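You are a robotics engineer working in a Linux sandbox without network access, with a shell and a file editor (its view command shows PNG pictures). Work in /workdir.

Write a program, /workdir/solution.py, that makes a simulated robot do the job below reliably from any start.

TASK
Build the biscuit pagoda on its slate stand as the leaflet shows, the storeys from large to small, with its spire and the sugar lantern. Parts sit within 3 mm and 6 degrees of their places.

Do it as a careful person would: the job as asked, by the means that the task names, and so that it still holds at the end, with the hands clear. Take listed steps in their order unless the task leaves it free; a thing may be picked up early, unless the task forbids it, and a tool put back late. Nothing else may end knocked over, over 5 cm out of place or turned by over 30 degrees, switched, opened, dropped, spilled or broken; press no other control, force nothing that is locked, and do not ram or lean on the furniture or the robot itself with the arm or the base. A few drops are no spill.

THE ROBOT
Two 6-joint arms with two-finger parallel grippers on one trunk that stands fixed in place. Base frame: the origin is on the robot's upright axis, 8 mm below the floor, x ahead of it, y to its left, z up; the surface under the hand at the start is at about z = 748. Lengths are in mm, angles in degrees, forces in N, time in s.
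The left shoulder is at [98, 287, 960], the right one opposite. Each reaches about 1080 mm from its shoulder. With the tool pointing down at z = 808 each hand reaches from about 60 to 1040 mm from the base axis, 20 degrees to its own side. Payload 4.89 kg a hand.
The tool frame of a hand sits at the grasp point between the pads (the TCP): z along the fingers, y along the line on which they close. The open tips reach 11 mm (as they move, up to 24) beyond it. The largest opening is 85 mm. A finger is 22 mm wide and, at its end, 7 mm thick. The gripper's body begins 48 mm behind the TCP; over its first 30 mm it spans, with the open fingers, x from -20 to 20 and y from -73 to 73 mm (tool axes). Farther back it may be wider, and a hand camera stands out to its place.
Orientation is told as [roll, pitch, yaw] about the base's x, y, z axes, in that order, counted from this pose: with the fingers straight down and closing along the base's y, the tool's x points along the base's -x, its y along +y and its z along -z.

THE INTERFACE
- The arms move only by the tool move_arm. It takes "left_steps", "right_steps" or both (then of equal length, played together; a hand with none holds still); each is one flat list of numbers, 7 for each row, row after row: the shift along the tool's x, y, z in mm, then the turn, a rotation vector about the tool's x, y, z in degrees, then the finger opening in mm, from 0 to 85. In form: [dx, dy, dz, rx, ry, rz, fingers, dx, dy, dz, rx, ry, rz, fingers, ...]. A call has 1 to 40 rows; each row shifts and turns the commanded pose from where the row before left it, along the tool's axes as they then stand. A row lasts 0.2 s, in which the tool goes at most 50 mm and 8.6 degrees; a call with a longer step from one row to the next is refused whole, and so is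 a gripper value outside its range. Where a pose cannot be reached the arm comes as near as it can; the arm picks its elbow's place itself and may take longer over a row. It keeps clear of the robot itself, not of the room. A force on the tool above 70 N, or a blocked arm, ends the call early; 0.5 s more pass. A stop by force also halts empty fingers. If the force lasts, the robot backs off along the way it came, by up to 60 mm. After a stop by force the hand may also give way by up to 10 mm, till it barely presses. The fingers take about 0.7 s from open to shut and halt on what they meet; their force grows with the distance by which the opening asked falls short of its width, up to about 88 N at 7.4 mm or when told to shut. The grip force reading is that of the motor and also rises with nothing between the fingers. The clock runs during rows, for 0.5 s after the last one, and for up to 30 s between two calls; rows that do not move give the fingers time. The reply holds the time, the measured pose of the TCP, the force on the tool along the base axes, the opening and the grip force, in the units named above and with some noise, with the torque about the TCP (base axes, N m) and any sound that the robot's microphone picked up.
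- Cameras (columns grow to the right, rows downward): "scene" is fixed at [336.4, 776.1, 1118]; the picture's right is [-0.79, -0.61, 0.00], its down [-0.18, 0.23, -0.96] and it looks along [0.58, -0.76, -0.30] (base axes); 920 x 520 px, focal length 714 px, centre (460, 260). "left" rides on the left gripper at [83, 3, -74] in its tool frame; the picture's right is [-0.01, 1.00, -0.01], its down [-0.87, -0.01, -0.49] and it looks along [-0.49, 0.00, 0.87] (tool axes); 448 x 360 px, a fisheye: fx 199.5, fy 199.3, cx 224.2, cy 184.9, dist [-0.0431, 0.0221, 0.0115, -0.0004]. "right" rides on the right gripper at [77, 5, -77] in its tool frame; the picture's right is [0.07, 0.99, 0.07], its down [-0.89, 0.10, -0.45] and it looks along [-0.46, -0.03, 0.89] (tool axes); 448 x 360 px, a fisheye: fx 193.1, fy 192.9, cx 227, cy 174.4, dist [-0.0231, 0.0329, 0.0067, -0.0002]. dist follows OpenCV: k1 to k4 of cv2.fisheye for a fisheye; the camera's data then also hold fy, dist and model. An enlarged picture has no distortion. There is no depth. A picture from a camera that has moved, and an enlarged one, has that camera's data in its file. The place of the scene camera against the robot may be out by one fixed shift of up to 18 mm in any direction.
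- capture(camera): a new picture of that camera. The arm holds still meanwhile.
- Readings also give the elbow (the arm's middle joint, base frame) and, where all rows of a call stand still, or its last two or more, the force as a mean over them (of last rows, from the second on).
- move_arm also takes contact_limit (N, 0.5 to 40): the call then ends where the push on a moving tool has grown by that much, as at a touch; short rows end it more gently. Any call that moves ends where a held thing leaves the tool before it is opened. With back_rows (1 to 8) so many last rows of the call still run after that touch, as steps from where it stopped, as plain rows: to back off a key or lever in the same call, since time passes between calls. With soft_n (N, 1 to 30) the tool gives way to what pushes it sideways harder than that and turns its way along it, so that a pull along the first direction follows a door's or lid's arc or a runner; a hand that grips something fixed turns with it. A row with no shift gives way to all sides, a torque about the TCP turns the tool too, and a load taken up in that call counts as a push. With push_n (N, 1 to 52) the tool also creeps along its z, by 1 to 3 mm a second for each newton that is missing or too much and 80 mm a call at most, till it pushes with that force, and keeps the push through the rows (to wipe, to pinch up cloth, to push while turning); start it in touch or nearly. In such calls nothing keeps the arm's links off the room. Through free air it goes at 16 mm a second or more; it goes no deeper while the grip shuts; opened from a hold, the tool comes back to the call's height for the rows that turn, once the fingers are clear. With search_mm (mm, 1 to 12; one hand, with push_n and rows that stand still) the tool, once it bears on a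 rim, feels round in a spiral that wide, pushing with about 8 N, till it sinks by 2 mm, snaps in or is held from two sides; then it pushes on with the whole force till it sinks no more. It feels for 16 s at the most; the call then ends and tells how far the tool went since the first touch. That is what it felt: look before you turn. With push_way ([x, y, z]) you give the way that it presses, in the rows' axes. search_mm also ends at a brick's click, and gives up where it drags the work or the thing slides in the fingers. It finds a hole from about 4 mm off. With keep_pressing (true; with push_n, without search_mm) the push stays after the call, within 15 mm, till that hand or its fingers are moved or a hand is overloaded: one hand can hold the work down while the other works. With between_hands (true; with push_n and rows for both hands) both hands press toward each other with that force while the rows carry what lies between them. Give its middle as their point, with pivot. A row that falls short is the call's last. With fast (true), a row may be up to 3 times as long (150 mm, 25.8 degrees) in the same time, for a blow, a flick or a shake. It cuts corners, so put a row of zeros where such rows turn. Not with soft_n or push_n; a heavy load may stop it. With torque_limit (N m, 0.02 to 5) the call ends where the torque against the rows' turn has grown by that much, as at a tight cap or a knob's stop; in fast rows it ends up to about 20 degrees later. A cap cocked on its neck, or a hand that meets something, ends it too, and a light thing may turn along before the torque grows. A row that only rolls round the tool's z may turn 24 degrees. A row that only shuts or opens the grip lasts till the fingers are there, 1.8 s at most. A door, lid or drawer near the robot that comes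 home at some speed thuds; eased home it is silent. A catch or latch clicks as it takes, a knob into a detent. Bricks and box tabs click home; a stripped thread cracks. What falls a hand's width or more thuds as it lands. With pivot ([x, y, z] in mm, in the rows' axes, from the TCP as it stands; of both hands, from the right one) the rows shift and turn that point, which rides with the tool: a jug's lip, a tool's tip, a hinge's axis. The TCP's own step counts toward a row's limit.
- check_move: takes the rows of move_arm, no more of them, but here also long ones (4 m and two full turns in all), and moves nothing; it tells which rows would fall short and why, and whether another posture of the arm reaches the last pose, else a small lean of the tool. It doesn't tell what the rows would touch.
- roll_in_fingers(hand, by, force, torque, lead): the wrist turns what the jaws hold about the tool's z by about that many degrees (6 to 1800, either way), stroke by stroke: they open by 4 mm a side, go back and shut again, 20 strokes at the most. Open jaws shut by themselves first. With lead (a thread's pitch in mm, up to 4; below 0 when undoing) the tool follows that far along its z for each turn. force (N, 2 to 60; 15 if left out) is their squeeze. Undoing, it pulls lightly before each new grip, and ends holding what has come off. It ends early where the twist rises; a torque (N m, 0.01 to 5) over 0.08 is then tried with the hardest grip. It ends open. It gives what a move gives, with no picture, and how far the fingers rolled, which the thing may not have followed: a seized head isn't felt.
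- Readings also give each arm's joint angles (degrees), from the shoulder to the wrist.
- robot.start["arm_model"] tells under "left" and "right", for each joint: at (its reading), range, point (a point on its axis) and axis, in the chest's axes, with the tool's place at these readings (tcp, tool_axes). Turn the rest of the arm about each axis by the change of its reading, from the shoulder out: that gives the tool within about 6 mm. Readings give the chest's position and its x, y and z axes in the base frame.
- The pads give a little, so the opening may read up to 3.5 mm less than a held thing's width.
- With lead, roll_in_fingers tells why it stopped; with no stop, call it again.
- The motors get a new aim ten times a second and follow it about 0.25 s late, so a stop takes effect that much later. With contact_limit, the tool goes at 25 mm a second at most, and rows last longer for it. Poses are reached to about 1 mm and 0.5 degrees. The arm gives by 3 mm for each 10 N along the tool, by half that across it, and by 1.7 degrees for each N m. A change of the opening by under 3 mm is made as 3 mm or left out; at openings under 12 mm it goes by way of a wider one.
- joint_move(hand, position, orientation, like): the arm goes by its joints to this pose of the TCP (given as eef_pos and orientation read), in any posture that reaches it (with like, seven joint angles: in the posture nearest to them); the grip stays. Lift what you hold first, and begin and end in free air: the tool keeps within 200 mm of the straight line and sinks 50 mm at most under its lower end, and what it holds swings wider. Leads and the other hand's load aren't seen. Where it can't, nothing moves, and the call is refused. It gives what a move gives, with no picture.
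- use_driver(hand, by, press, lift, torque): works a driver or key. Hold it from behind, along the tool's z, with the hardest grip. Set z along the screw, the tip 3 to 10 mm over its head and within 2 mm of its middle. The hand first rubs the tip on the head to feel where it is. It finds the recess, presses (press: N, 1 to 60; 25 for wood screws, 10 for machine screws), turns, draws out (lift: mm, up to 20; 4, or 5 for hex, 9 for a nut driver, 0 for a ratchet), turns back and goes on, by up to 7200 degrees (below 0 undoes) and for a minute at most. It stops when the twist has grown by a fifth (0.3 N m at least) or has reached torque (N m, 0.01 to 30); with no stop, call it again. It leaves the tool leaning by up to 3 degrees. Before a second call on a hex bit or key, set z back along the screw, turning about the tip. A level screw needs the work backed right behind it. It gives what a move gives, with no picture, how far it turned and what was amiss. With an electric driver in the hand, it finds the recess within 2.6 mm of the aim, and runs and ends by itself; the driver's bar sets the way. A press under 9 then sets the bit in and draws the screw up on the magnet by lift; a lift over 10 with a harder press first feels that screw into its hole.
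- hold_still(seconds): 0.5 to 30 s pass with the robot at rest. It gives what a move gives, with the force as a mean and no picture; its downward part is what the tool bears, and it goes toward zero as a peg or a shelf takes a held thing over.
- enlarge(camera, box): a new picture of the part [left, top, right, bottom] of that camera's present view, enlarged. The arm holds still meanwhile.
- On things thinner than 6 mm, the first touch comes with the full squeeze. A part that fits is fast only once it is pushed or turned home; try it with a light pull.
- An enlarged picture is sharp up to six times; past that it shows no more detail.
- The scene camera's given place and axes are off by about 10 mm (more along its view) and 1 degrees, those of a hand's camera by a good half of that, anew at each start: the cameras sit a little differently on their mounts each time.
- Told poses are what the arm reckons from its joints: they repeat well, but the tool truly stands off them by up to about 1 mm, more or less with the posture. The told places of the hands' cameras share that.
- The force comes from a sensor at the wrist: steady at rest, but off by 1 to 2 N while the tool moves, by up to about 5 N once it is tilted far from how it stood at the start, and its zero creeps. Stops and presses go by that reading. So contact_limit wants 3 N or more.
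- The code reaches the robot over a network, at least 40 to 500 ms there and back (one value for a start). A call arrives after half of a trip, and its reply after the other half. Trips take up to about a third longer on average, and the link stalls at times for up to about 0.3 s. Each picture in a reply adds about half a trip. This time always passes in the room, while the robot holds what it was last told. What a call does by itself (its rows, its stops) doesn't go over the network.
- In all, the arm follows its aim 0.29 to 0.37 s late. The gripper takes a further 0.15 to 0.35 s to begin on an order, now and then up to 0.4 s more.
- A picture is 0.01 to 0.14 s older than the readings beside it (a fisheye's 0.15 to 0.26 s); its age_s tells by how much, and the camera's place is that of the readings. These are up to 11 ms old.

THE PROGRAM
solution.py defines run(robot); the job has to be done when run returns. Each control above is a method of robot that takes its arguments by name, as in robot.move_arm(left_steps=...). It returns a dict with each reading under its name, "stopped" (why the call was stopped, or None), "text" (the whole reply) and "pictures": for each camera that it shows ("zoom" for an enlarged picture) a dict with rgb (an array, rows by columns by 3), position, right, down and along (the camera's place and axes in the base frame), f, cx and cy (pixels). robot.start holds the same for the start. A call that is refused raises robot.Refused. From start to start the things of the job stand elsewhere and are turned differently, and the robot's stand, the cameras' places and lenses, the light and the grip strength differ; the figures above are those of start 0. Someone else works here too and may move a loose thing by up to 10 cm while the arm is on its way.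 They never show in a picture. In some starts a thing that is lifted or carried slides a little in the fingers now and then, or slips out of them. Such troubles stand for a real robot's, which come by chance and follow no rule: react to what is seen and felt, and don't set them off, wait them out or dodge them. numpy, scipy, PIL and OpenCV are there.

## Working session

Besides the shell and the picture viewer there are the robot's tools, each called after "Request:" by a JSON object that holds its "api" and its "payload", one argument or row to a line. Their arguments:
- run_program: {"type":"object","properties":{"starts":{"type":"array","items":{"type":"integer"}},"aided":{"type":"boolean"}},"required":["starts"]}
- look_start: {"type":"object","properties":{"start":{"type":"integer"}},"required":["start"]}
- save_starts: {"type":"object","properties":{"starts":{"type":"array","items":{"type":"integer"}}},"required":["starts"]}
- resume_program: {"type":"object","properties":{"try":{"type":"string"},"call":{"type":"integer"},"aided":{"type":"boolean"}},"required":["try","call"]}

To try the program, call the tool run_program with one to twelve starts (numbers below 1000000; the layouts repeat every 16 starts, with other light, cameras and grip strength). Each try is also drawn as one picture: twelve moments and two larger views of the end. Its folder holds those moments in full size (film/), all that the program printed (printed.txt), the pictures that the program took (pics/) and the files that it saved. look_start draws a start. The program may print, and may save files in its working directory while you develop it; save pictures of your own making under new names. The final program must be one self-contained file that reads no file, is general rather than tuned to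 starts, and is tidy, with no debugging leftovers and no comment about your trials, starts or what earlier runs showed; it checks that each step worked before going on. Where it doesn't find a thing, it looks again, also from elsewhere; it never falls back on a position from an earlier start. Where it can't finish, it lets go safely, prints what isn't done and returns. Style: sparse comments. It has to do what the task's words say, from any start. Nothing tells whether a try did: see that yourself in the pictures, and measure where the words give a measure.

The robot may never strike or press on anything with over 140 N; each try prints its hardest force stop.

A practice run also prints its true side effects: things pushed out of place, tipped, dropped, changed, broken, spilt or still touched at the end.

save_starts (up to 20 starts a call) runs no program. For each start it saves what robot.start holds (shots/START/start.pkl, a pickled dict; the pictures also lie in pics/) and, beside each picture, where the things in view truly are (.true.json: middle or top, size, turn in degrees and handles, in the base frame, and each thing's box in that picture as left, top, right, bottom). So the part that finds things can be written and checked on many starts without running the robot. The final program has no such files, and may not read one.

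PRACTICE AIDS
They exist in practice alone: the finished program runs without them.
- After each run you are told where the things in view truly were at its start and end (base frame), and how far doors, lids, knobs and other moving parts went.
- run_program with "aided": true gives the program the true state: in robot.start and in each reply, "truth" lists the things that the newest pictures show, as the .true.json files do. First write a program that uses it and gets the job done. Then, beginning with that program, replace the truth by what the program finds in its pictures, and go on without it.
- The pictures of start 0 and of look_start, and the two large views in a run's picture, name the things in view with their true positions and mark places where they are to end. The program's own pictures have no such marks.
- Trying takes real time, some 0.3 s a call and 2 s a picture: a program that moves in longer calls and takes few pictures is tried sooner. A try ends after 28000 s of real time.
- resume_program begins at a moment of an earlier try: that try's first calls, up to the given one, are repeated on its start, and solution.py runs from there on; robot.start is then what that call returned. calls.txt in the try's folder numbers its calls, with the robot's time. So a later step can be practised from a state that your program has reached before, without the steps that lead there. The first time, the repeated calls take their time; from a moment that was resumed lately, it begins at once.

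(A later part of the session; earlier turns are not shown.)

View /workdir/runs/035_start59/film.png

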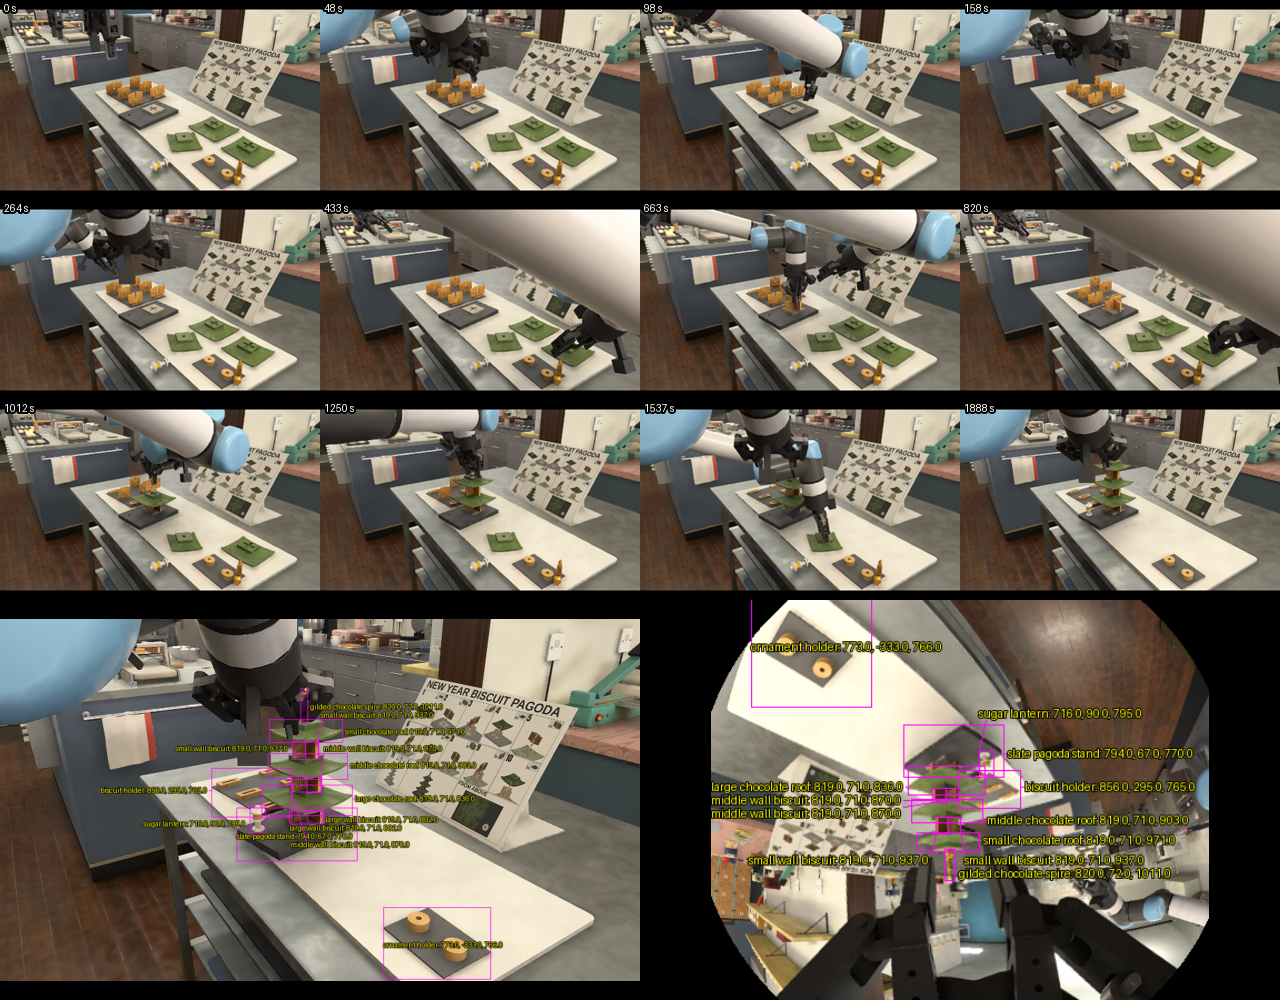

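```bash
cd /workdir; cp -r src /workdir/dev/src_035; cat src/a_geom.py src/b_shapes.py
```

```text
"""Builds the biscuit pagoda: finds the parts with the cameras, plans grasps, and sets each part in by sight and touch."""
import contextlib
import functools
import itertools

import cv2
import numpy as np
from scipy import ndimage
from scipy.optimize import least_squares
from scipy.sparse.csgraph import dijkstra
from scipy.spatial.distance import cdist
from scipy.spatial.transform import Rotation

X, Y, Z = np.eye(3)
DOWN = np.diag([-1.0, 1.0, -1.0])


# ---------------------------------------------------------------- geometry

def norm(v):
    return float(np.vdot(v, v)) ** 0.5


def unit(v):
    v = np.asarray(v, float)
    return v / ((norm(v) if v.ndim == 1 else np.linalg.norm(v, axis=-1, keepdims=True)) + 1e-12)


def cross(a, b):
    return np.array([a[1] * b[2] - a[2] * b[1], a[2] * b[0] - a[0] * b[2], a[0] * b[1] - a[1] * b[0]])


def rot(degrees):
    return cv2.Rodrigues(np.radians(np.asarray(degrees, float)))[0]


def rotvec(R):
    return Rotation.from_matrix(R[:3, :3]).as_rotvec(degrees=True)


def pose(p=(0, 0, 0), R=None):
    T = np.eye(4)
    T[:3, 3] = p
    if R is not None:
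        T[:3, :3] = R
    return T


def turn(degrees):
    return pose(R=rot(degrees))


def inv(T):
    return pose(-T[:3, :3].T @ T[:3, 3], T[:3, :3].T)


def apply(T, points):
    return np.asarray(points, float) @ T[:3, :3].T + T[:3, 3]


def shifted(T, d):
    return pose(d) @ T


def angle(a, b):
    return float(np.degrees(np.arctan2(norm(cross(a, b)), np.dot(a, b))))


def angle_about(axis, a, b):
    return float(np.degrees(np.arctan2(cross(a, b) @ axis, a @ b - (a @ axis) * (b @ axis))))


def wrap(a, period=360.0):
    return (a + period / 2) % period - period / 2


def heading(degrees):
    return np.array([np.cos(np.radians(degrees)), np.sin(np.radians(degrees)), 0.0])


def bearing(v):
    return float(np.degrees(np.arctan2(v[1], v[0])))


def axes(z, y):
    z = unit(z)
    x = unit(cross(y, z))
    return np.column_stack([x, cross(z, x), z])


def gap(A, B):
    """Distance and angle between two poses."""
    chord = min(1.0, norm(A[:3, :3] - B[:3, :3]) / np.sqrt(8))
    return norm(A[:3, 3] - B[:3, 3]), float(np.degrees(2 * np.arcsin(chord)))


# ---------------------------------------------------------------- shapes of the kit (mm, before its common scale)

SHARP, ROUNDED, ICING = range(3)


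def box_distance(p, low, high):
    q = np.maximum(np.asarray(low) - p, p - np.asarray(high))
    return np.linalg.norm(np.maximum(q, 0), axis=-1) + np.minimum(q.max(-1), 0)


def both_distance(a, b):
    return np.hypot(np.maximum(a, 0), np.maximum(b, 0)) + np.minimum(np.maximum(a, b), 0)


def rectangle(x0, x1, y0, y1):
    return [(x0, y0), (x1, y0), (x1, y1), (x0, y1)]


def square(half, x=0.0, y=0.0):
    return rectangle(x - half, x + half, y - half, y + half)


def cross_socket(a=18.5, b=3.95):
    return [(a, -b), (a, b), (b, b), (b, a), (-b, a), (-b, b), (-a, b), (-a, -b), (-b, -b), (-b, -a), (b, -a), (b, -b)]


def lattice(low, high, step):
    ticks = [np.linspace(a, b, max(2, int(round((b - a) / step)) + 1)) for a, b in zip(low, high)]
    return np.stack(np.meshgrid(*ticks, indexing='ij'), -1)


def spun(turns, step, period=360):
    return [rot(Z * yaw) @ R for R in turns for yaw in np.arange(0, period, step)]


class Figure:
    """Signed distance to a plane polygon."""

    def __init__(self, corners, cell=0.2):
        corners = np.array(corners, float)
        self.cell, self.low, self.high = cell, corners.min(0) - 12, corners.max(0) + 12
        mask = np.zeros((np.ceil((self.high - self.low) / cell).astype(int) + 1)[::-1], np.uint8)
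        cv2.fillPoly(mask, [np.round((corners - self.low) / cell).astype(np.int32)], 1)
        self.table = (ndimage.distance_transform_edt(1 - mask) - ndimage.distance_transform_edt(mask)) * cell

    def __call__(self, u, v):
        cu, cv = np.clip(u, self.low[0], self.high[0]), np.clip(v, self.low[1], self.high[1])
        near = self.table[np.rint((cv - self.low[1]) / self.cell).astype(int),
                          np.rint((cu - self.low[0]) / self.cell).astype(int)]
        return near + 0.95 * np.hypot(u - cu, v - cv)


class Shape:
    colour = None
    rounding = 0.0
    clarity = 1.0
    squeeze = 0.0

    def __init__(self, low, high):
        self.low, self.high = np.array(low, float), np.array(high, float)
        self.middle = (self.low + self.high) / 2
        self.radius = norm(self.high - self.middle)
        self.rows = []

    def distance(self, p):
        return box_distance(p, self.low, self.high)

    def coloured(self, p):
        return np.ones(len(p), bool)

    def add_edge(self, a, b, n1, n2, kind=SHARP, step=2.5):
        a, b = np.array(a, float), np.array(b, float)
        length = norm(b - a)
        if length > 2:
            count = max(1, int(round((length - 1) / step)))
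            for t in (0.5 + (np.arange(count) + 0.5) * (length - 1) / count) / length:
                self.rows.append([*(a + t * (b - a)), *unit(b - a), *n1, *n2, kind])

    def add_rim(self, corners, z, face=Z, hole=False, step=2.5):
        for a, b in zip(corners, corners[1:] + corners[:1]):
            side = unit([b[1] - a[1], a[0] - b[0], 0]) * (-1 if hole else 1)
            self.add_edge((*a, z), (*b, z), face, side, step=step)

    def add_uprights(self, half, z0, z1):
        for sx, sy in itertools.product((-1, 1), repeat=2):
            self.add_edge((sx * half, sy * half, z0), (sx * half, sy * half, z1), sx * X, sy * Y)

    def finish(self, step):
        self.edges = np.array(self.rows)
        p = lattice(self.low, self.high, step).reshape(-1, 3)
        p = p[np.abs(self.distance(p)) < step / 2]
        for _ in range(3):
            n = unit(np.stack([self.distance(p + 0.7 * e) - self.distance(p - 0.7 * e) for e in (X, Y, Z)], 1))
            p = p - n * self.distance(p)[:, None]
        self.skin, self.normals = p, n

    def features(self, eye):
        """Points, directions and kinds of the edges that face an eye."""
        P, D, N1, N2 = (self.edges[:, i:i + 3] for i in (0, 3, 6, 9))
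        kind = self.edges[:, 12]
        sight = unit(eye - P)
        a, b = (N1 * sight).sum(1), (N2 * sight).sum(1)
        outline = (a > 0) != (b > 0)
        keep = np.select([kind == SHARP, kind == ROUNDED], [outline | (np.minimum(a, b) > 0.12), outline], a > 0.3)
        keep &= np.abs((D * sight).sum(1)) < 0.95
        out = unit(np.cross(D, sight))
        out *= np.sign((out * (N1 + N2)).sum(1))[:, None]
        inset = (N1 + N2) / (1.001 + (N1 * N2).sum(1))[:, None]
        P = P + (self.rounding * outline)[:, None] * (out - inset)
        return P[keep], D[keep], kind[keep]


class Stand(Shape):
    """Origin in the mouth of the plinth's socket, x along the slate."""
    lantern_hole = np.array([100.0, -35.0, -8.0])

    def __init__(self):
        super().__init__((-80, -70, -24), (130, 70, 0))
        self.add_rim(cross_socket(), 0, hole=True)
        self.add_rim(square(34), 0, step=4)
        self.add_rim(square(4.4, *self.lantern_hole[:2]), -8, hole=True, step=2)
        first = len(self.rows)
        self.add_rim(rectangle(-80, 130, -70, 70), -8, step=6)
        for row in self.rows[first:]:
            row[12] = ROUNDED
        self.rounding = 0.4
        self.finish(8)

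    def distance(self, p):
        return np.minimum(box_distance(p, self.low, (130, 70, -8)), box_distance(p, (-34, -34, -9), (34, 34, 0)))


class Wall(Shape):
    """Origin in the middle, faces along y; the slot opens upward (1) or downward (-1)."""
    colour = 'amber'
    rounding = 0.6
    shoulder, tab = 21.0, 5.0
    period, lying, pinch, spacing = 180, 90 * X, 5.0, 35

    def __init__(self, half, panes, slot):
        super().__init__((-half, -3.5, -26), (half, 3.5, 26))
        self.half, self.slot = half, slot
        right = [(16.8, -26), (18, -24.8), (18, -21), (half - 0.7, -21), (half, -20.3), (half, 20.3), (half - 0.7, 21),
                 (18, 21), (18, 24.8), (16.8, 26), (5, 26), (3.85, 24.8), (3.85, -0.4)]
        corners = [(x * slot, z * slot) for x, z in right + [(-x, z) for x, z in right[::-1]]]
        self.figure = Figure(corners)
        sides = [unit([b[1] - a[1], 0, a[0] - b[0]]) for a, b in zip(corners, corners[1:] + corners[:1])]
        for i, (a, b) in enumerate(zip(corners, corners[1:] + corners[:1])):
            for s in (-1, 1):
                self.add_edge((a[0], 3.5 * s, a[1]), (b[0], 3.5 * s, b[1]), s * Y, sides[i], ROUNDED)
            if cross(sides[i - 1], sides[i])[1] < 0:
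                self.add_edge((a[0], -3, a[1]), (a[0], 3, a[1]), sides[i - 1], sides[i], ROUNDED, 1.5)
        for s, hand in itertools.product((-1, 1), repeat=2):
            bars = hand * np.linspace(11, half - 4, panes + 1)
            lines = [((a, z), (b, z)) for z in (-17, -8, 8, 17) for a, b in zip(bars, bars[1:])]
            lines += [((x, -8), (x, 8)) for x in bars]
            lines += [((x, 8 * up), (x, 17 * up)) for x in bars[[0, -1]] for up in (-1, 1)]
            for a, b in lines:
                self.add_edge((a[0], 3.7 * s, a[1]), (b[0], 3.7 * s, b[1]), s * Y, s * Y, ICING, 4.2)
        self.finish(3.5)

    def distance(self, p):
        return both_distance(self.figure(p[..., 0], p[..., 2]), np.abs(p[..., 1]) - 3.5)

    def postures(self):
        yield spun([np.eye(3)], 6, 180)
        yield spun([rot(X * 90)], 8)
        yield spun([rot(X * lean) @ rot(Y * edge) for lean in (25, 45, 62, 77) for edge in (0, 90, 180, 270)], 12)
        yield spun([rot(Y * edge) for edge in (-12, 12, 90, 168, 180, 192, 270)], 10, 180)


class Roof(Shape):
    """Origin in the mouth of the socket on its underside."""
    colour = 'green'
    height, block, eave = 26.0, 24.9, 4.0
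    period, lying, pinch, spacing = 90, 0 * X, 11.0, 60

    def __init__(self, half, top):
        super().__init__((-half, -half, 0), (half, half, self.height))
        self.half = half
        self.add_rim(square(4.4) if top else cross_socket(), self.height, hole=True, step=1.5 if top else 2.5)
        self.add_rim(cross_socket(), 0, face=-Z, hole=True)
        self.add_rim(square(self.block), self.height, step=3)
        self.add_uprights(self.block, 17, self.height)
        ticks = np.linspace(-half, half, 25)
        for quarter in range(4):
            R = rot(Z * 90 * quarter)
            for a, b in zip(ticks, ticks[1:]):
                A, B = (R @ (half, t, self.upturn(t / half)) for t in (a, b))
                self.add_edge(A, B, R @ X, -Z, ROUNDED, 9)
                self.add_edge(A + Z * self.eave, B + Z * self.eave, R @ X, Z, ROUNDED, 9)
        self.finish(6)

    @staticmethod
    def upturn(t):
        return 0.1 + 6.2 * np.abs(t) ** 3

    def distance(self, p):
        ax, ay = np.abs(p[..., 0]), np.abs(p[..., 1])
        far = np.maximum(np.maximum(ax, ay), 1)
        out = np.clip((far - self.block) / (self.half - self.block), 0, 1)
        under = self.upturn(np.minimum(ax, ay) / far) * out ** 2
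        over = under + self.eave + (16 - self.eave) * (1 - out) ** 1.7
        skirt = both_distance(both_distance(ax - self.half, ay - self.half),
                              0.92 * np.maximum(under - p[..., 2], p[..., 2] - over))
        return np.minimum(skirt, box_distance(p, (-self.block, -self.block, 0), (self.block, self.block, self.height)))

    def postures(self):
        yield spun([np.eye(3)], 4, 90)
        yield spun([rot(heading(way) * lean) for lean in (8, 16, 26) for way in (0, 30, 60)], 6)


class Ornament(Shape):
    """A turned piece; origin at the foot of its peg. Stations are the heights and radii at which to grip it."""
    colour = 'amber'
    peg = 12.0
    period, pinch, spacing = 4, 8.0, 22

    def __init__(self, profile, stations, band, lying, clarity=1.0, squeeze=0.0):
        profile = np.array(profile, float)
        wide, self.length = profile.max(0)
        super().__init__((-wide, -wide, 0), (wide, wide, self.length))
        self.stations, self.band, self.lying, self.clarity, self.squeeze = stations, band, lying, clarity, squeeze
        self.figure = Figure(np.vstack([profile, profile[::-1] * (-1, 1)]))
        along = unit(np.diff(profile, axis=0))
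        normal = np.stack([along[:, 1], -along[:, 0]], 1)
        for i in range(1, len(profile) - 1):
            r, z = profile[i]
            bend = along[i - 1, 0] * along[i, 1] - along[i - 1, 1] * along[i, 0]
            if bend > 0:
                for phi in np.linspace(0, 360, int(r * (2.6 if r > 8 else 1.5)), endpoint=False) + 23 * i:
                    h = heading(phi)
                    n1, n2 = (n[0] * h + n[1] * Z for n in normal[i - 1:i + 1])
                    self.rows.append([*(r * h + z * Z), *heading(phi + 90), *n1, *n2, ROUNDED])
        flanks = []
        for a, b, d, n in zip(profile, profile[1:], along, normal):
            count = int(norm(b - a) / 1.5)
            if n[0] > 0.3:
                flanks += [[*(a + (k + 0.5) / count * (b - a)), *d, *n] for k in range(count)]
        self.flanks = np.array(flanks)
        self.finish(2.5)

    def distance(self, p):
        return self.figure(np.hypot(p[..., 0], p[..., 1]), p[..., 2])

    def coloured(self, p):
        return (p[:, 2] > self.band[0]) & (p[:, 2] < self.band[1])

    def postures(self):
        yield [np.eye(3)] + spun([rot(self.lying)], 8)
        yield [R for lean in (14, 28, 40, 52, 64, 76, 108) for R in spun([rot(X * lean)], 11 / np.sin(np.radians(lean)))]

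    def features(self, eye):
        found = [super().features(eye)]
        r, z, dr, dz, nr, nz = self.flanks.T
        c = (r - nz * (eye[2] - z) / nr) / max(np.hypot(eye[0], eye[1]), 1e-6)
        ok = np.abs(c) < 0.97
        for s in (-1, 1):
            phi = np.arctan2(eye[1], eye[0]) + s * np.arccos(c[ok])
            h = np.stack([np.cos(phi), np.sin(phi)], 1)
            found.append((np.c_[h * r[ok, None], z[ok]], np.c_[h * dr[ok, None], dz[ok]], np.full(len(h), ROUNDED)))
        return tuple(np.concatenate(column) for column in zip(*found))


def spire_shape():
    profile = [(0, 0), (2.8, 0), (3.9, 1.2), (3.9, 12), (10, 12), (10, 24), (3.3, 31)]
    for i in range(7):
        z, r = 33.0 + 4.88 * i, 7.45 - 0.3 * i
        profile += [(2.9, z - 0.3), (r, z), (r, z + 1.4), (2.9, z + 1.9)]
    return Ornament(profile + [(2.9, 65.5), (4.3, 71.3), (1.1, 79), (0, 79)],
                    stations=[(21.0, 10.0), (43.5, 6.9), (58.0, 6.3)], band=(-1, 80), lying=96 * Y, clarity=0.8)


def lantern_shape():
    return Ornament([(0, 0), (2.8, 0), (3.9, 1.2), (3.9, 12), (12.5, 12), (13, 12.5), (13, 15.3), (12.3, 16), (6, 16),
                     (6, 34), (11.5, 34), (12, 34.5), (12, 36.4), (11.4, 37), (9.5, 37), (9.5, 52), (15, 52),
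                     (15, 54.8), (4.8, 61.2), (3, 67), (0, 67)],
                    stations=[(53.4, 15.0), (14.0, 13.0), (35.5, 12.0)], band=(37.5, 51.5), lying=87 * Y, squeeze=3.2)


class Bumps(Shape):
    """Low obstacles, given as a mask over a plan that starts at the origin."""

    def __init__(self, mask, cell, height):
        super().__init__((0, 0, -20), (*(np.array(mask.shape) - 1) * cell, height))
        self.cell, self.table = cell, (ndimage.distance_transform_edt(~mask) - ndimage.distance_transform_edt(mask)) * cell

    def distance(self, p):
        i, j = (np.clip(np.rint(p[..., k] / self.cell), 0, self.table.shape[k] - 1).astype(int) for k in (0, 1))
        return both_distance(self.table[i, j], p[..., 2] - self.high[2])


class Body:
    def __init__(self, name, shape, T=None, scale=1.0):
        self.name, self.shape, self.T, self.scale = name, shape, T, scale
        self.last = None

    def lose(self):
        self.last, self.T = self.T, None

    def at(self, T):
        return Body(self.name, self.shape, T, self.scale)

    def world(self, p):
        return apply(self.T, np.asarray(p, float) * self.scale)

    def local(self, p):
        return (np.asarray(p) - self.T[:3, 3]) @ self.T[:3, :3] / self.scale

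    @property
    def middle(self):
        return self.world(self.shape.middle)

    @property
    def radius(self):
        return self.shape.radius * self.scale

    @property
    def rolls(self):
        return isinstance(self.shape, Ornament) and self.T is not None and abs(self.T[2, 2]) < 0.6

    def distance(self, p):
        return self.shape.distance(self.local(p)) * self.scale

    def hides(self, points, eye):
        p = self.local(points)
        ray = self.local(eye) - p
        d = unit(ray)
        d = np.where(np.abs(d) < 1e-9, 1e-9, d)
        a, b = (self.shape.low - p) / d, (self.shape.high - p) / d
        enter = np.maximum(np.minimum(a, b).max(1), 1.0)
        leave = np.minimum(np.maximum(a, b).min(1), np.linalg.norm(ray, axis=1))
        hit = leave > enter
        if hit.any():
            t = enter[hit, None] + (leave - enter)[hit, None] * np.linspace(0.02, 0.99, 36) ** 1.4
            hit[hit] = (self.shape.distance(p[hit, None] + t[..., None] * d[hit, None]) < -0.3).any(1)
        return hit
```

```bash
cd /workdir && cat src/c_vision.py src/d_kin.py
```

```text
# ---------------------------------------------------------------- pictures and model fitting

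def camera_pose(picture):
    u, _, v = np.linalg.svd(np.column_stack([picture['right'], picture['down'], picture['along']]))
    return pose(picture['position'], u @ v)


def lens_project(lens, q):
    if lens.get('model') == 'fisheye':
        r = np.maximum(np.hypot(q[..., 0], q[..., 1]), 1e-6)
        t = np.minimum(np.arctan2(r, q[..., 2]), 1.7)
        k, t2 = lens['dist'], t * t
        gain = t * (1 + t2 * (k[0] + t2 * (k[1] + t2 * (k[2] + t2 * k[3])))) / r
    else:
        gain = 1 / np.maximum(q[..., 2], 1e-3)
    return np.stack([lens['cx'] - 0.5 + lens['f'] * gain * q[..., 0],
                     lens['cy'] - 0.5 + lens.get('fy', lens['f']) * gain * q[..., 1]], -1)


def behind_balls(balls, points, eye):
    centre, radius = balls[:, :3] - eye, balls[:, 3] + 1.2
    far = np.linalg.norm(centre, axis=1)
    keep = far > radius + 4
    ray = points - eye
    length = np.linalg.norm(ray, axis=1)[:, None]
    along = (ray / length) @ centre[keep].T
    t = np.clip(along, 0, length)
    return (far[keep] ** 2 - 2 * t * along + t * t < radius[keep] ** 2).any(1)


def in_sight(points, eye, balls, bodies):
    seen = ~behind_balls(balls, points, eye)
    for body in bodies:
        if seen.any():
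            seen[seen] = ~body.hides(points[seen], eye)
    return seen


def sample(image, uv):
    flat = uv.reshape(-1, 2).astype(np.float32)
    padded = np.zeros((max(1, -(-len(flat) // 1024)) * 1024, 2), np.float32)
    padded[:len(flat)] = np.clip(flat, -9999, 9999)
    out = cv2.remap(image, padded.reshape(-1, 1024, 2), None, cv2.INTER_LINEAR, borderMode=cv2.BORDER_REPLICATE)
    return out.reshape(len(padded), -1)[:len(flat)].reshape(uv.shape[:-1] + image.shape[2:])


def ramp(x, a, b):
    return np.clip((x - a) / (b - a), 0, 1)


class View:
    """A picture with its camera's pose and the robot's bulk at that moment."""
    BINS = 8

    def __init__(self, picture, T, balls):
        self.lens = {k: v for k, v in picture.items() if k != 'rgb'}
        self.rgb = np.asarray(picture['rgb'], np.uint8)
        self.T, self.balls = T, balls
        self.shift = np.zeros(3)
        self.cache = {}

    @property
    def eye(self):
        return self.T[:3, 3] + self.shift

    def project(self, points):
        return lens_project(self.lens, (points - self.eye) @ self.T[:3, :3])

    def inside(self, uv, margin=3):
        h, w = self.rgb.shape[:2]
        ok = (uv[..., 0] > margin) & (uv[..., 0] < w - 1 - margin) & (uv[..., 1] > margin) & (uv[..., 1] < h - 1 - margin)
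        if self.lens.get('model') == 'fisheye':
            ok &= np.hypot(uv[..., 0] - self.lens['cx'], uv[..., 1] - self.lens['cy']) < 1.08 * self.lens['f']
        return ok

    def sees(self, points, bodies):
        seen = self.inside(self.project(points))
        if seen.any():
            seen[seen] = in_sight(points[seen], self.eye, self.balls, bodies)
        return seen

    def pixels_per_mm(self, point):
        side = axes(point - self.eye, self.T[:3, 1])[:, :2].T
        return float(np.linalg.norm(self.project(point + side) - self.project(point), axis=1).mean())

    def blot(self, mask, points):
        if ((points - self.eye) @ self.T[:3, 2]).min() > 10:
            outline = cv2.convexHull(np.clip(self.project(points), -9999, 9999).astype(np.float32))
            cv2.fillConvexPoly(mask, np.rint(outline).astype(np.int32), 0.0)

    def uncovered(self, bodies):
        """Mask of the pixels that show neither the robot nor one of these bodies."""
        mask = self.layer('open').copy()
        for body in bodies:
            self.blot(mask, body.world(body.shape.skin + 3 * body.shape.normals))
        return mask

    def layer(self, name):
        if name not in self.cache:
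            self.cache[name] = getattr(self, 'make_' + name)()
        return self.cache[name]

    def make_open(self):
        mask = np.ones(self.rgb.shape[:2], np.float32)
        star = unit(lattice((-1, -1, -1), (1, 1, 1), 1).reshape(-1, 3))
        for ball in self.balls:
            self.blot(mask, ball[:3] + ball[3] * star)
        return mask

    def make_smooth(self):
        return cv2.GaussianBlur(self.rgb.astype(np.float32), (0, 0), 0.8)

    def make_slope(self):
        return [cv2.Sobel(self.layer('smooth'), -1, dx, 1 - dx, scale=0.125) for dx in (1, 0)]

    def make_floor(self):
        gx, gy = self.layer('slope')
        return max(1.0, 2.2 * float(np.percentile(np.sqrt((gx * gx + gy * gy).sum(2))[self.rgb.max(2) > 8], 30)))

    def make_chroma(self):
        """Redness, yellowness and brightness, each relative to the picture's pale surfaces."""
        r, g, b = cv2.split(np.log(self.layer('smooth') + 10))
        layers = r - g, g - b, r
        pale = (np.abs(r - b) < 0.33) & (np.abs(r - g) < 0.2) & (np.abs(g - b) < 0.22) & (self.rgb.max(2) < 253)
        if pale.mean() < 0.02:
            return r - g, g - b, r - 5
        pale &= g >= np.percentile(g[pale], 60)
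        return [x - np.median(x[pale]) for x in layers]

    def make_amber(self):
        red, yellow, _ = self.layer('chroma')
        return ramp(red, 0.02, 0.08) * ramp(yellow, 0.08, 0.2)

    def make_tan(self):
        return self.layer('amber') * ramp(self.layer('chroma')[2], -1.0, -0.7)

    def make_gold(self):
        red, yellow, _ = self.layer('chroma')
        return self.layer('tan') * ramp(yellow - 1.6 * red, -0.02, 0.12)

    def make_pale(self):
        red, yellow, bright = self.layer('chroma')
        return ramp(red + yellow, 0.22, 0.14) * ramp(bright, -0.9, -0.7)

    def make_green(self):
        red, yellow, _ = self.layer('chroma')
        return ramp(-red, -0.015, 0.03) * ramp(yellow - red, 0.08, 0.2)

    def make_chamfer(self):
        """Distance to the nearest edge of each direction."""
        gx, gy = self.layer('slope')
        best = (gx * gx + gy * gy).argmax(2)[..., None]
        gx, gy = (np.take_along_axis(g, best, 2)[..., 0] for g in (gx, gy))
        floor = 40 * self.layer('floor')
        edge = cv2.Canny((gx * 40).astype(np.int16), (gy * 40).astype(np.int16), floor, 2 * floor, L2gradient=True) > 0
        way = np.arctan2(gy, gx) / np.pi * self.BINS
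        return np.stack([cv2.distanceTransform((~(edge & (np.abs(wrap(way - k, self.BINS)) < 1))).astype(np.uint8),
                                               cv2.DIST_L2, 3) for k in range(self.BINS)])


class Trace:
    """The edges of one body that one view should show, and the picture's edges near them."""

    def __init__(self, view, body, others):
        self.view, self.body = view, body
        local, along, kind = body.shape.features(body.local(view.eye))
        seen = view.sees(body.world(local), [body] + [b for b in others if b.name != body.name])
        self.local, self.kind = local[seen], kind[seen]
        self.points = body.world(self.local)
        self.uv = view.project(self.points)
        self.tangent = unit(view.project(self.points + 0.1 * along[seen] @ body.T[:3, :3].T) - self.uv)
        self.normal = self.tangent[:, ::-1] * (1, -1)
        self.zoom = view.pixels_per_mm(body.middle)

    def __len__(self):
        return len(self.uv)

    def match(self, reach):
        view = self.view
        span = min(max(2.0, reach * self.zoom), 30.0)
        line = int(np.clip(round(2.6 * self.zoom), 3, 24))
        count = int(2 * span) + line + 1
        s = np.arange(-count, count + 1) / 2
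        uv = (self.uv[:, None, None] + s[None, :, None, None] * self.normal[:, None, None]
              + np.array([-1.3, 0, 1.3])[None, None, :, None] * self.tangent[:, None, None])
        gx, gy = (sample(g, uv).mean(2) for g in view.layer('slope'))
        across, along = (np.linalg.norm(gx * d[:, None, :1] + gy * d[:, None, 1:], axis=2)
                         for d in (self.normal, self.tangent))
        strength = across / view.layer('floor')
        usable = across > 2 * along
        icing = self.kind == ICING
        if icing.any():
            red = ndimage.gaussian_filter1d(sample(view.layer('chroma')[0], uv[icing]).mean(2), line / 4, axis=1)
            strength[icing] = (red - (np.roll(red, line, 1) + np.roll(red, -line, 1)) / 2) / 0.05
            usable[icing] = red - np.maximum(np.roll(red, line, 1), np.roll(red, -line, 1)) > 0.02
        a, b, c = strength[:, :-2], strength[:, 1:-1], strength[:, 2:]
        peak = (b >= a) & (b > c) & (b > 1) & usable[:, 1:-1] & (np.abs(s[1:-1]) <= span)
        place = s[1:-1] + 0.25 * (a - c) / np.minimum(a - 2 * b + c, -1e-6)
        order = np.argsort(-b * peak, axis=1)[:, :3]
        self.strength = np.take_along_axis(b * peak, order, 1)
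        self.offsets = np.where(self.strength > 0, np.take_along_axis(place, order, 1), 999.0) / self.zoom
        self.slope = np.stack([((view.project(self.points + 0.1 * e) - self.uv) * self.normal).sum(1)
                               for e in (X, Y, Z)], 1) * 10 / self.zoom
        return self

    def hits(self):
        return np.abs(self.offsets).min(1) < max(0.4, 0.8 / self.zoom)

    def closeness(self, turns, shifts, blur):
        """How near the edges come to the picture's, for many turns about the body's middle and shifts of it."""
        pick = np.random.default_rng(0).permutation(len(self))[:130]
        way = np.rint(np.arctan2(self.normal[pick, 1], self.normal[pick, 0]) / np.pi * View.BINS).astype(int) % View.BINS
        field, middle = self.view.layer('chamfer'), self.body.middle
        uv = self.view.project((self.points[pick] - middle) @ np.swapaxes(turns, -1, -2) + (middle + shifts)[:, None])
        u, v = (np.clip(uv[..., i] + 0.5, 0, field.shape[2 - i] - 1).astype(int) for i in (0, 1))
        miss = np.maximum((field[way, v, u] - 0.5) / self.zoom - 0.55 * (self.kind[pick] == ICING), 0)
        return (1 / (1 + (miss / blur) ** 2)).sum(1) / (len(pick) + 15)


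def traces(views, body, others):
    return [t for t in (Trace(view, body, others) for view in views) if len(t)]


def coloured_pixels(view, body, others, count):
    shape = body.shape
    pick = np.random.default_rng(0).permutation(np.flatnonzero(shape.coloured(shape.skin)))[:count]
    points, normals = body.world(shape.skin[pick]), shape.normals[pick] @ body.T[:3, :3].T
    points = points[(unit(view.eye - points) * normals).sum(1) > 0.35]
    return view.project(points[view.sees(points, [body] + [b for b in others if b.name != body.name])])


def nudged(body, step):
    idle = body.T[:3, 2] * isinstance(body.shape, Ornament)
    return pose(body.middle + step[:3], rot(step[3:] - idle * (idle @ step[3:]))) @ shifted(body.T, -body.middle)


def refine(views, loose, others=(), reaches=(2.0, 1.2, 0.7), jitter=0.3):
    """Fits bodies to the pictures' edges. loose gives each body's doubt as (mm, degrees)."""
    bodies = list(loose)
    prior = [b.at(b.T) for b in bodies]
    scene = bodies + [b for b in others if b.name not in {x.name for x in bodies}]
    size = 6 * len(bodies) + 3 * len(views)
    stiff = 1 / np.concatenate([np.repeat(loose[b], 3) for b in bodies] + [np.full(3 * len(views), jitter)]) ** 2
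    for view in views:
        view.shift = np.zeros(3)
    for reach in reaches:
        slopes, offsets, strengths, noise = [], [], [], []
        for (k, view), (i, body) in itertools.product(enumerate(views), enumerate(bodies)):
            trace = Trace(view, body, scene)
            if len(trace):
                g = trace.match(reach).slope
                J = np.zeros((len(g), size))
                J[:, 6 * i:6 * i + 6] = np.c_[g, np.radians(np.cross(trace.points - body.middle, g))]
                J[:, 6 * len(bodies) + 3 * k:][:, :3] = -g
                slopes.append(J)
                offsets.append(trace.offsets)
                strengths.append(trace.strength)
                noise.append(np.full(len(g), np.hypot(0.12, 0.3 / trace.zoom)))
        if not slopes:
            return
        J, offsets, strengths, noise = (np.concatenate(x) for x in (slopes, offsets, strengths, noise))
        moved = np.concatenate([np.r_[b.middle - p.middle, rotvec(b.T @ inv(p.T))] for b, p in zip(bodies, prior)]
                               + [v.shift for v in views])
        trust = np.sqrt(strengths / np.maximum(strengths[:, :1], 3))
        step, rows = np.zeros(size), np.arange(len(J))
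        for width in np.geomspace(reach / 2, reach / 8, 7):
            miss = offsets - (J @ step)[:, None]
            weight = trust / (1 + (miss / np.maximum(width, 1.5 * noise)[:, None]) ** 2) ** 2
            pick = weight.argmax(1)
            w = weight[rows, pick] / (2.5 * noise) ** 2
            step = np.linalg.solve(J.T @ (J * w[:, None]) + np.diag(stiff), J.T @ (w * offsets[rows, pick]) - stiff * moved)
        for i, body in enumerate(bodies):
            body.T = nudged(body, step[6 * i:6 * i + 6])
        for view, d in zip(views, step[6 * len(bodies):].reshape(-1, 3)):
            view.shift = view.shift + d


def agreement(views, body, others=()):
    """Share of the body's edges that the pictures bear out, lowered where its colour is missing."""
    hits = np.concatenate([[]] + [t.match(1.0).hits() for t in traces(views, body, others)])
    if len(hits) < 12:
        return 0.0
    if not body.shape.colour:
        return float(hits.mean())
    tint = [sample(view.layer(body.shape.colour), coloured_pixels(view, body, others, 250)) for view in views]
    return float(hits.mean() / body.shape.clarity * ramp(np.concatenate([[0.7]] + tint).mean(), 0.05, 0.6))


def snap(views, body, doubt, others=(), frame=np.eye(3), tries=700):
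    """Random search for the nearby pose whose edges fit best. doubt: six spreads along and about the frame's axes."""
    rng = np.random.default_rng(0)
    seen = traces(views, body, others)
    if not seen:
        return
    doubt = np.array(doubt, float)
    steps = np.vstack([np.zeros(6), rng.normal(size=(2 * tries, 6)) * doubt])
    spread = max(doubt[:3].max(), np.radians(doubt[3:].max()) * body.radius * 0.6, 1.0)
    for blur in np.geomspace(0.6 * spread, 0.4, 6):
        turns = Rotation.from_rotvec(steps[:, 3:] @ frame.T, degrees=True).as_matrix()
        best = steps[np.argsort(-sum(t.closeness(turns, steps[:, :3] @ frame.T, blur) for t in seen))[:20]]
        steps = np.vstack([best, best[rng.integers(20, size=tries)] + rng.normal(size=(tries, 6)) * doubt * 0.6 * blur / spread])
    body.T = nudged(body, np.r_[frame @ best[0, :3], frame @ best[0, 3:]])


def sweep(views, body, turns, places, others):
    """The body in each of these orientations at the place that suits it best; the best fit comes first."""
    shape, centre = body.shape, places.mean(0)
    anchor = shape.skin[shape.coloured(shape.skin)].mean(0) if shape.colour else shape.middle
    moves = [view.project(places) - view.project(centre) for view in views]
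    found = []
    for R in turns:
        trial = body.at(pose(centre - R @ anchor * body.scale, R))
        tint, keep = np.ones(len(places)), np.arange(len(places))
        if shape.colour:
            tint = np.hstack([sample(view.layer(shape.colour), coloured_pixels(view, trial, others, 70) + move[:, None])
                              for view, move in zip(views, moves)])
            tint = tint.sum(1) / (tint.shape[1] + 1)
            keep = np.argsort(-tint)[:400]
        score = tint[keep] * sum(t.closeness(np.eye(3), places[keep] - centre, 1.5) for t in traces(views, trial, others))
        found.append((score.max(), body.at(shifted(trial.T, places[keep[score.argmax()]] - centre))))
    return [trial for _, trial in sorted(found, key=lambda f: -f[0])]


def track(views, body, doubt, others=(), frame=np.eye(3)):
    """Fits one body from its present pose and from a wider search, and keeps the better fit."""
    results = []
    for search in (False, True):
        trial = body.at(body.T)
        if search:
            snap(views, trial, doubt, others, frame)
        refine(views, {trial: (max(doubt[:3]), max(doubt[3:]))}, others)
        results.append((agreement(views, trial, others) - 0.01 * search, trial.T))
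        for view in views:
            view.shift = np.zeros(3)
    quality, body.T = max(results, key=lambda r: r[0])
    return quality


# ---------------------------------------------------------------- the arms

def tip_reach(opening):
    return 11 + 0.925 * (np.sqrt(57.15 ** 2 - (opening / 2 - 4.9) ** 2) - 43.0)


def chain(a, b, radius, count):
    balls = np.full((count, 4), float(radius))
    balls[:, :3] = a + np.arange(count)[:, None] / (count - 1) * np.subtract(b, a)
    return balls


def carry(way, balls):
    """Balls given in the tool frame, at each of these poses."""
    way = np.array(way)
    moved = np.tile(balls, (len(way), 1, 1))
    moved[..., :3] = balls[:, :3] @ way[:, :3, :3].transpose(0, 2, 1) + way[:, None, :3, 3]
    return moved


@functools.lru_cache(256)
def hand_balls(opening, case=(86, 0, -86)):
    """The gripper and its camera's case as balls (x, y, z, radius) in the tool frame."""
    h, tip = opening / 2, tip_reach(opening)
    pads = [chain((x, h + 3.5, tip - 3.5), (x, h + 3.5, tip - 35), 3.5, 7) for x in (-7.5, -2.5, 2.5, 7.5)]
    pads += [chain((x, h, tip), (x, h + 7, tip), 0.0, 2) for x in (-11, 11)]
    finger = [chain((x, h + 8, tip - 11), (x, h + 9, tip - 35), 5.5, 4) for x in (-3, 3)]
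    knuckle = (52 + 0.26 * h, -53 - 0.5 * h)
    for x in (-1, 1):
        finger += [chain((6 * x, h + 11, tip - 45), (6 * x, h + 23, tip - 51), 9, 2),
                   chain((11 * x, h + 9, tip - 48), (11 * x, 14, -72), 8, 5),
                   chain((5 * x, h + 23, tip - 56), (5 * x, *knuckle), 10, 4),
                   chain((5 * x, *knuckle), (5 * x, 36, -86), 11, 3)]
    mirror = np.array([1, -1, 1, 1])
    pads, finger = np.vstack(pads), np.vstack(finger)
    return np.vstack([pads, pads * mirror, finger, finger * mirror,
                      chain((0, -22, -69), (0, 22, -69), 22, 3), chain((0, 0, -95), (0, 0, -170), 41, 4),
                      [[*case, 28]], chain(np.add(case, (-20, 0, -14)), (38, 0, -122), 10, 4), [[-50, 0, -108, 26]]])


class Kinematics:
    """Closed-form kinematics of one arm in the posture family that it starts in."""

    def __init__(self, model, chest):
        keep = [0, 1, 3, 4, 5, 6]
        self.at = np.array(model['at'])[keep]
        self.roll_limit = min(model['range'][6][1], 180) - 4
        point = apply(chest, np.array(model['point'])[keep])
        axis = unit(np.array(model['axis'])[keep] @ chest[:3, :3].T)
        tcp = apply(chest, model['tcp'])
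        tool = chest[:3, :3] @ np.array(model['tool_axes']).T
        self.base = np.array([point[0][0], point[0][1], point[1][2]])
        side = axis[1]
        flat = point - np.outer(point @ side, side)
        self.upper, self.fore = norm(flat[2] - flat[1]), norm(flat[3] - flat[2])
        self.hand = (tcp - point[4]) @ tool[:, 2]
        wrist = tcp - self.hand * tool[:, 2]
        self.link = abs((wrist - point[4]) @ axis[4])
        self.offset = (wrist - self.base) @ side
        self.fore_offset = (point[3] - self.base) @ side
        self.roll_sign = np.sign(axis[5] @ tool[:, 2])
        self.roll_zero = 0.0
        self.roll_zero = self.at[5] - self.roll(pose(tcp, tool))

    def frame(self, p, z):
        wrist = p - self.hand * z
        d = wrist - self.base
        out = heading(bearing(d) - np.degrees(np.arcsin(np.clip(self.offset / max(np.hypot(d[0], d[1]), 1), -1, 1))))
        side = np.array([-out[1], out[0], 0.0])
        return wrist, out, side, unit(cross(z, side))

    def roll(self, T):
        link = self.frame(T[:3, 3], T[:3, 2])[3]
        return wrap(self.roll_zero + self.roll_sign * angle_about(T[:3, 2], -link, T[:3, 0]))

    def with_roll(self, p, z, roll):
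        link = self.frame(p, z)[3]
        x = rot(z * self.roll_sign * (roll - self.roll_zero)) @ -link
        return pose(p, np.column_stack([x, cross(z, x), z]))

    def spare(self, T, askew=0.94):
        """Reach left over at this pose in mm; negative where it is out of reach or near a singularity."""
        wrist, out, side, link = self.frame(T[:3, 3], T[:3, 2])
        d = wrist - self.link * link - self.base
        if abs(T[:3, 2] @ side) > askew or d @ out < 200 or abs(self.roll(T)) > self.roll_limit:
            return -100.0
        return self.upper + self.fore - float(np.hypot(d @ out, d[2]))

    def balls(self, T):
        wrist, out, side, link = self.frame(T[:3, 3], T[:3, 2])
        knee = wrist - self.link * link
        r, z = (knee - self.base) @ out, knee[2] - self.base[2]
        span = min(np.hypot(r, z), self.upper + self.fore - 0.01)
        rise = np.arctan2(z, r) + np.arccos(np.clip((self.upper ** 2 + span ** 2 - self.fore ** 2) / (2 * self.upper * span), -1, 1))
        elbow = self.base + self.upper * (np.cos(rise) * out + np.sin(rise) * Z)
        end = knee + side * (self.fore_offset - self.offset)
        away = side * np.sign(self.offset)
        return np.vstack([chain(wrist + 50 * T[:3, 2], wrist - 25 * T[:3, 2], 45, 3),
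                          chain(wrist - 40 * link, knee - 20 * link, 45, 3),
                          chain(knee - 40 * away, end - 20 * away, 45, 4),
                          chain(end, elbow + side * self.fore_offset, 47, 10),
                          chain(elbow, elbow + away * 150, 66, 4),
                          chain(elbow + away * 138, self.base + away * 138, 60, 8)])

    def between(self, A, B, shares):
        """Poses along the straight line from A to B, rolling the last joint the way that its range allows."""
        za, zb = A[:3, 2], B[:3, 2]
        ra, rb = self.roll(A), self.roll(B)
        bend = unit(cross(za, zb)) * angle(za, zb)
        return [self.with_roll(A[:3, 3] + t * (B[:3, 3] - A[:3, 3]), rot(bend * t) @ za, ra + t * (rb - ra)) for t in shares]

    def path(self, A, B, step=30.0, swing=7.0, ease=True):
        count = max(1, int(np.ceil(norm(B[:3, 3] - A[:3, 3]) / step)))
        while True:
            pace = np.r_[0.15, 0.5, np.ones(count - 1), 0.5, 0.15] if ease else np.ones(count)
            way = self.between(A, B, np.cumsum(pace) / pace.sum())
            worst = max(gap(a, b)[1] for a, b in zip([A] + way, way))
            if worst <= swing or count > 300:
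                return way
            count = max(count + 1, int(count * worst / swing))
```

```bash
cd /workdir && cat src/*.py > solution.py && python -c "import solution" && grep -n -i -E "truth|open\(|pickle|debug|start [0-9]|trial [0-9]|log\(" solution.py | grep -v np.log; python -m pyflakes solution.py 2>&1 | head; wc solution.py; md5sum solution.py
```

```text
538:    def make_open(self):
python3.13: No module named pyflakes
  2163  12960 104039 solution.py
aad05e9159600a6a3162142d3a261f72  solution.py
```

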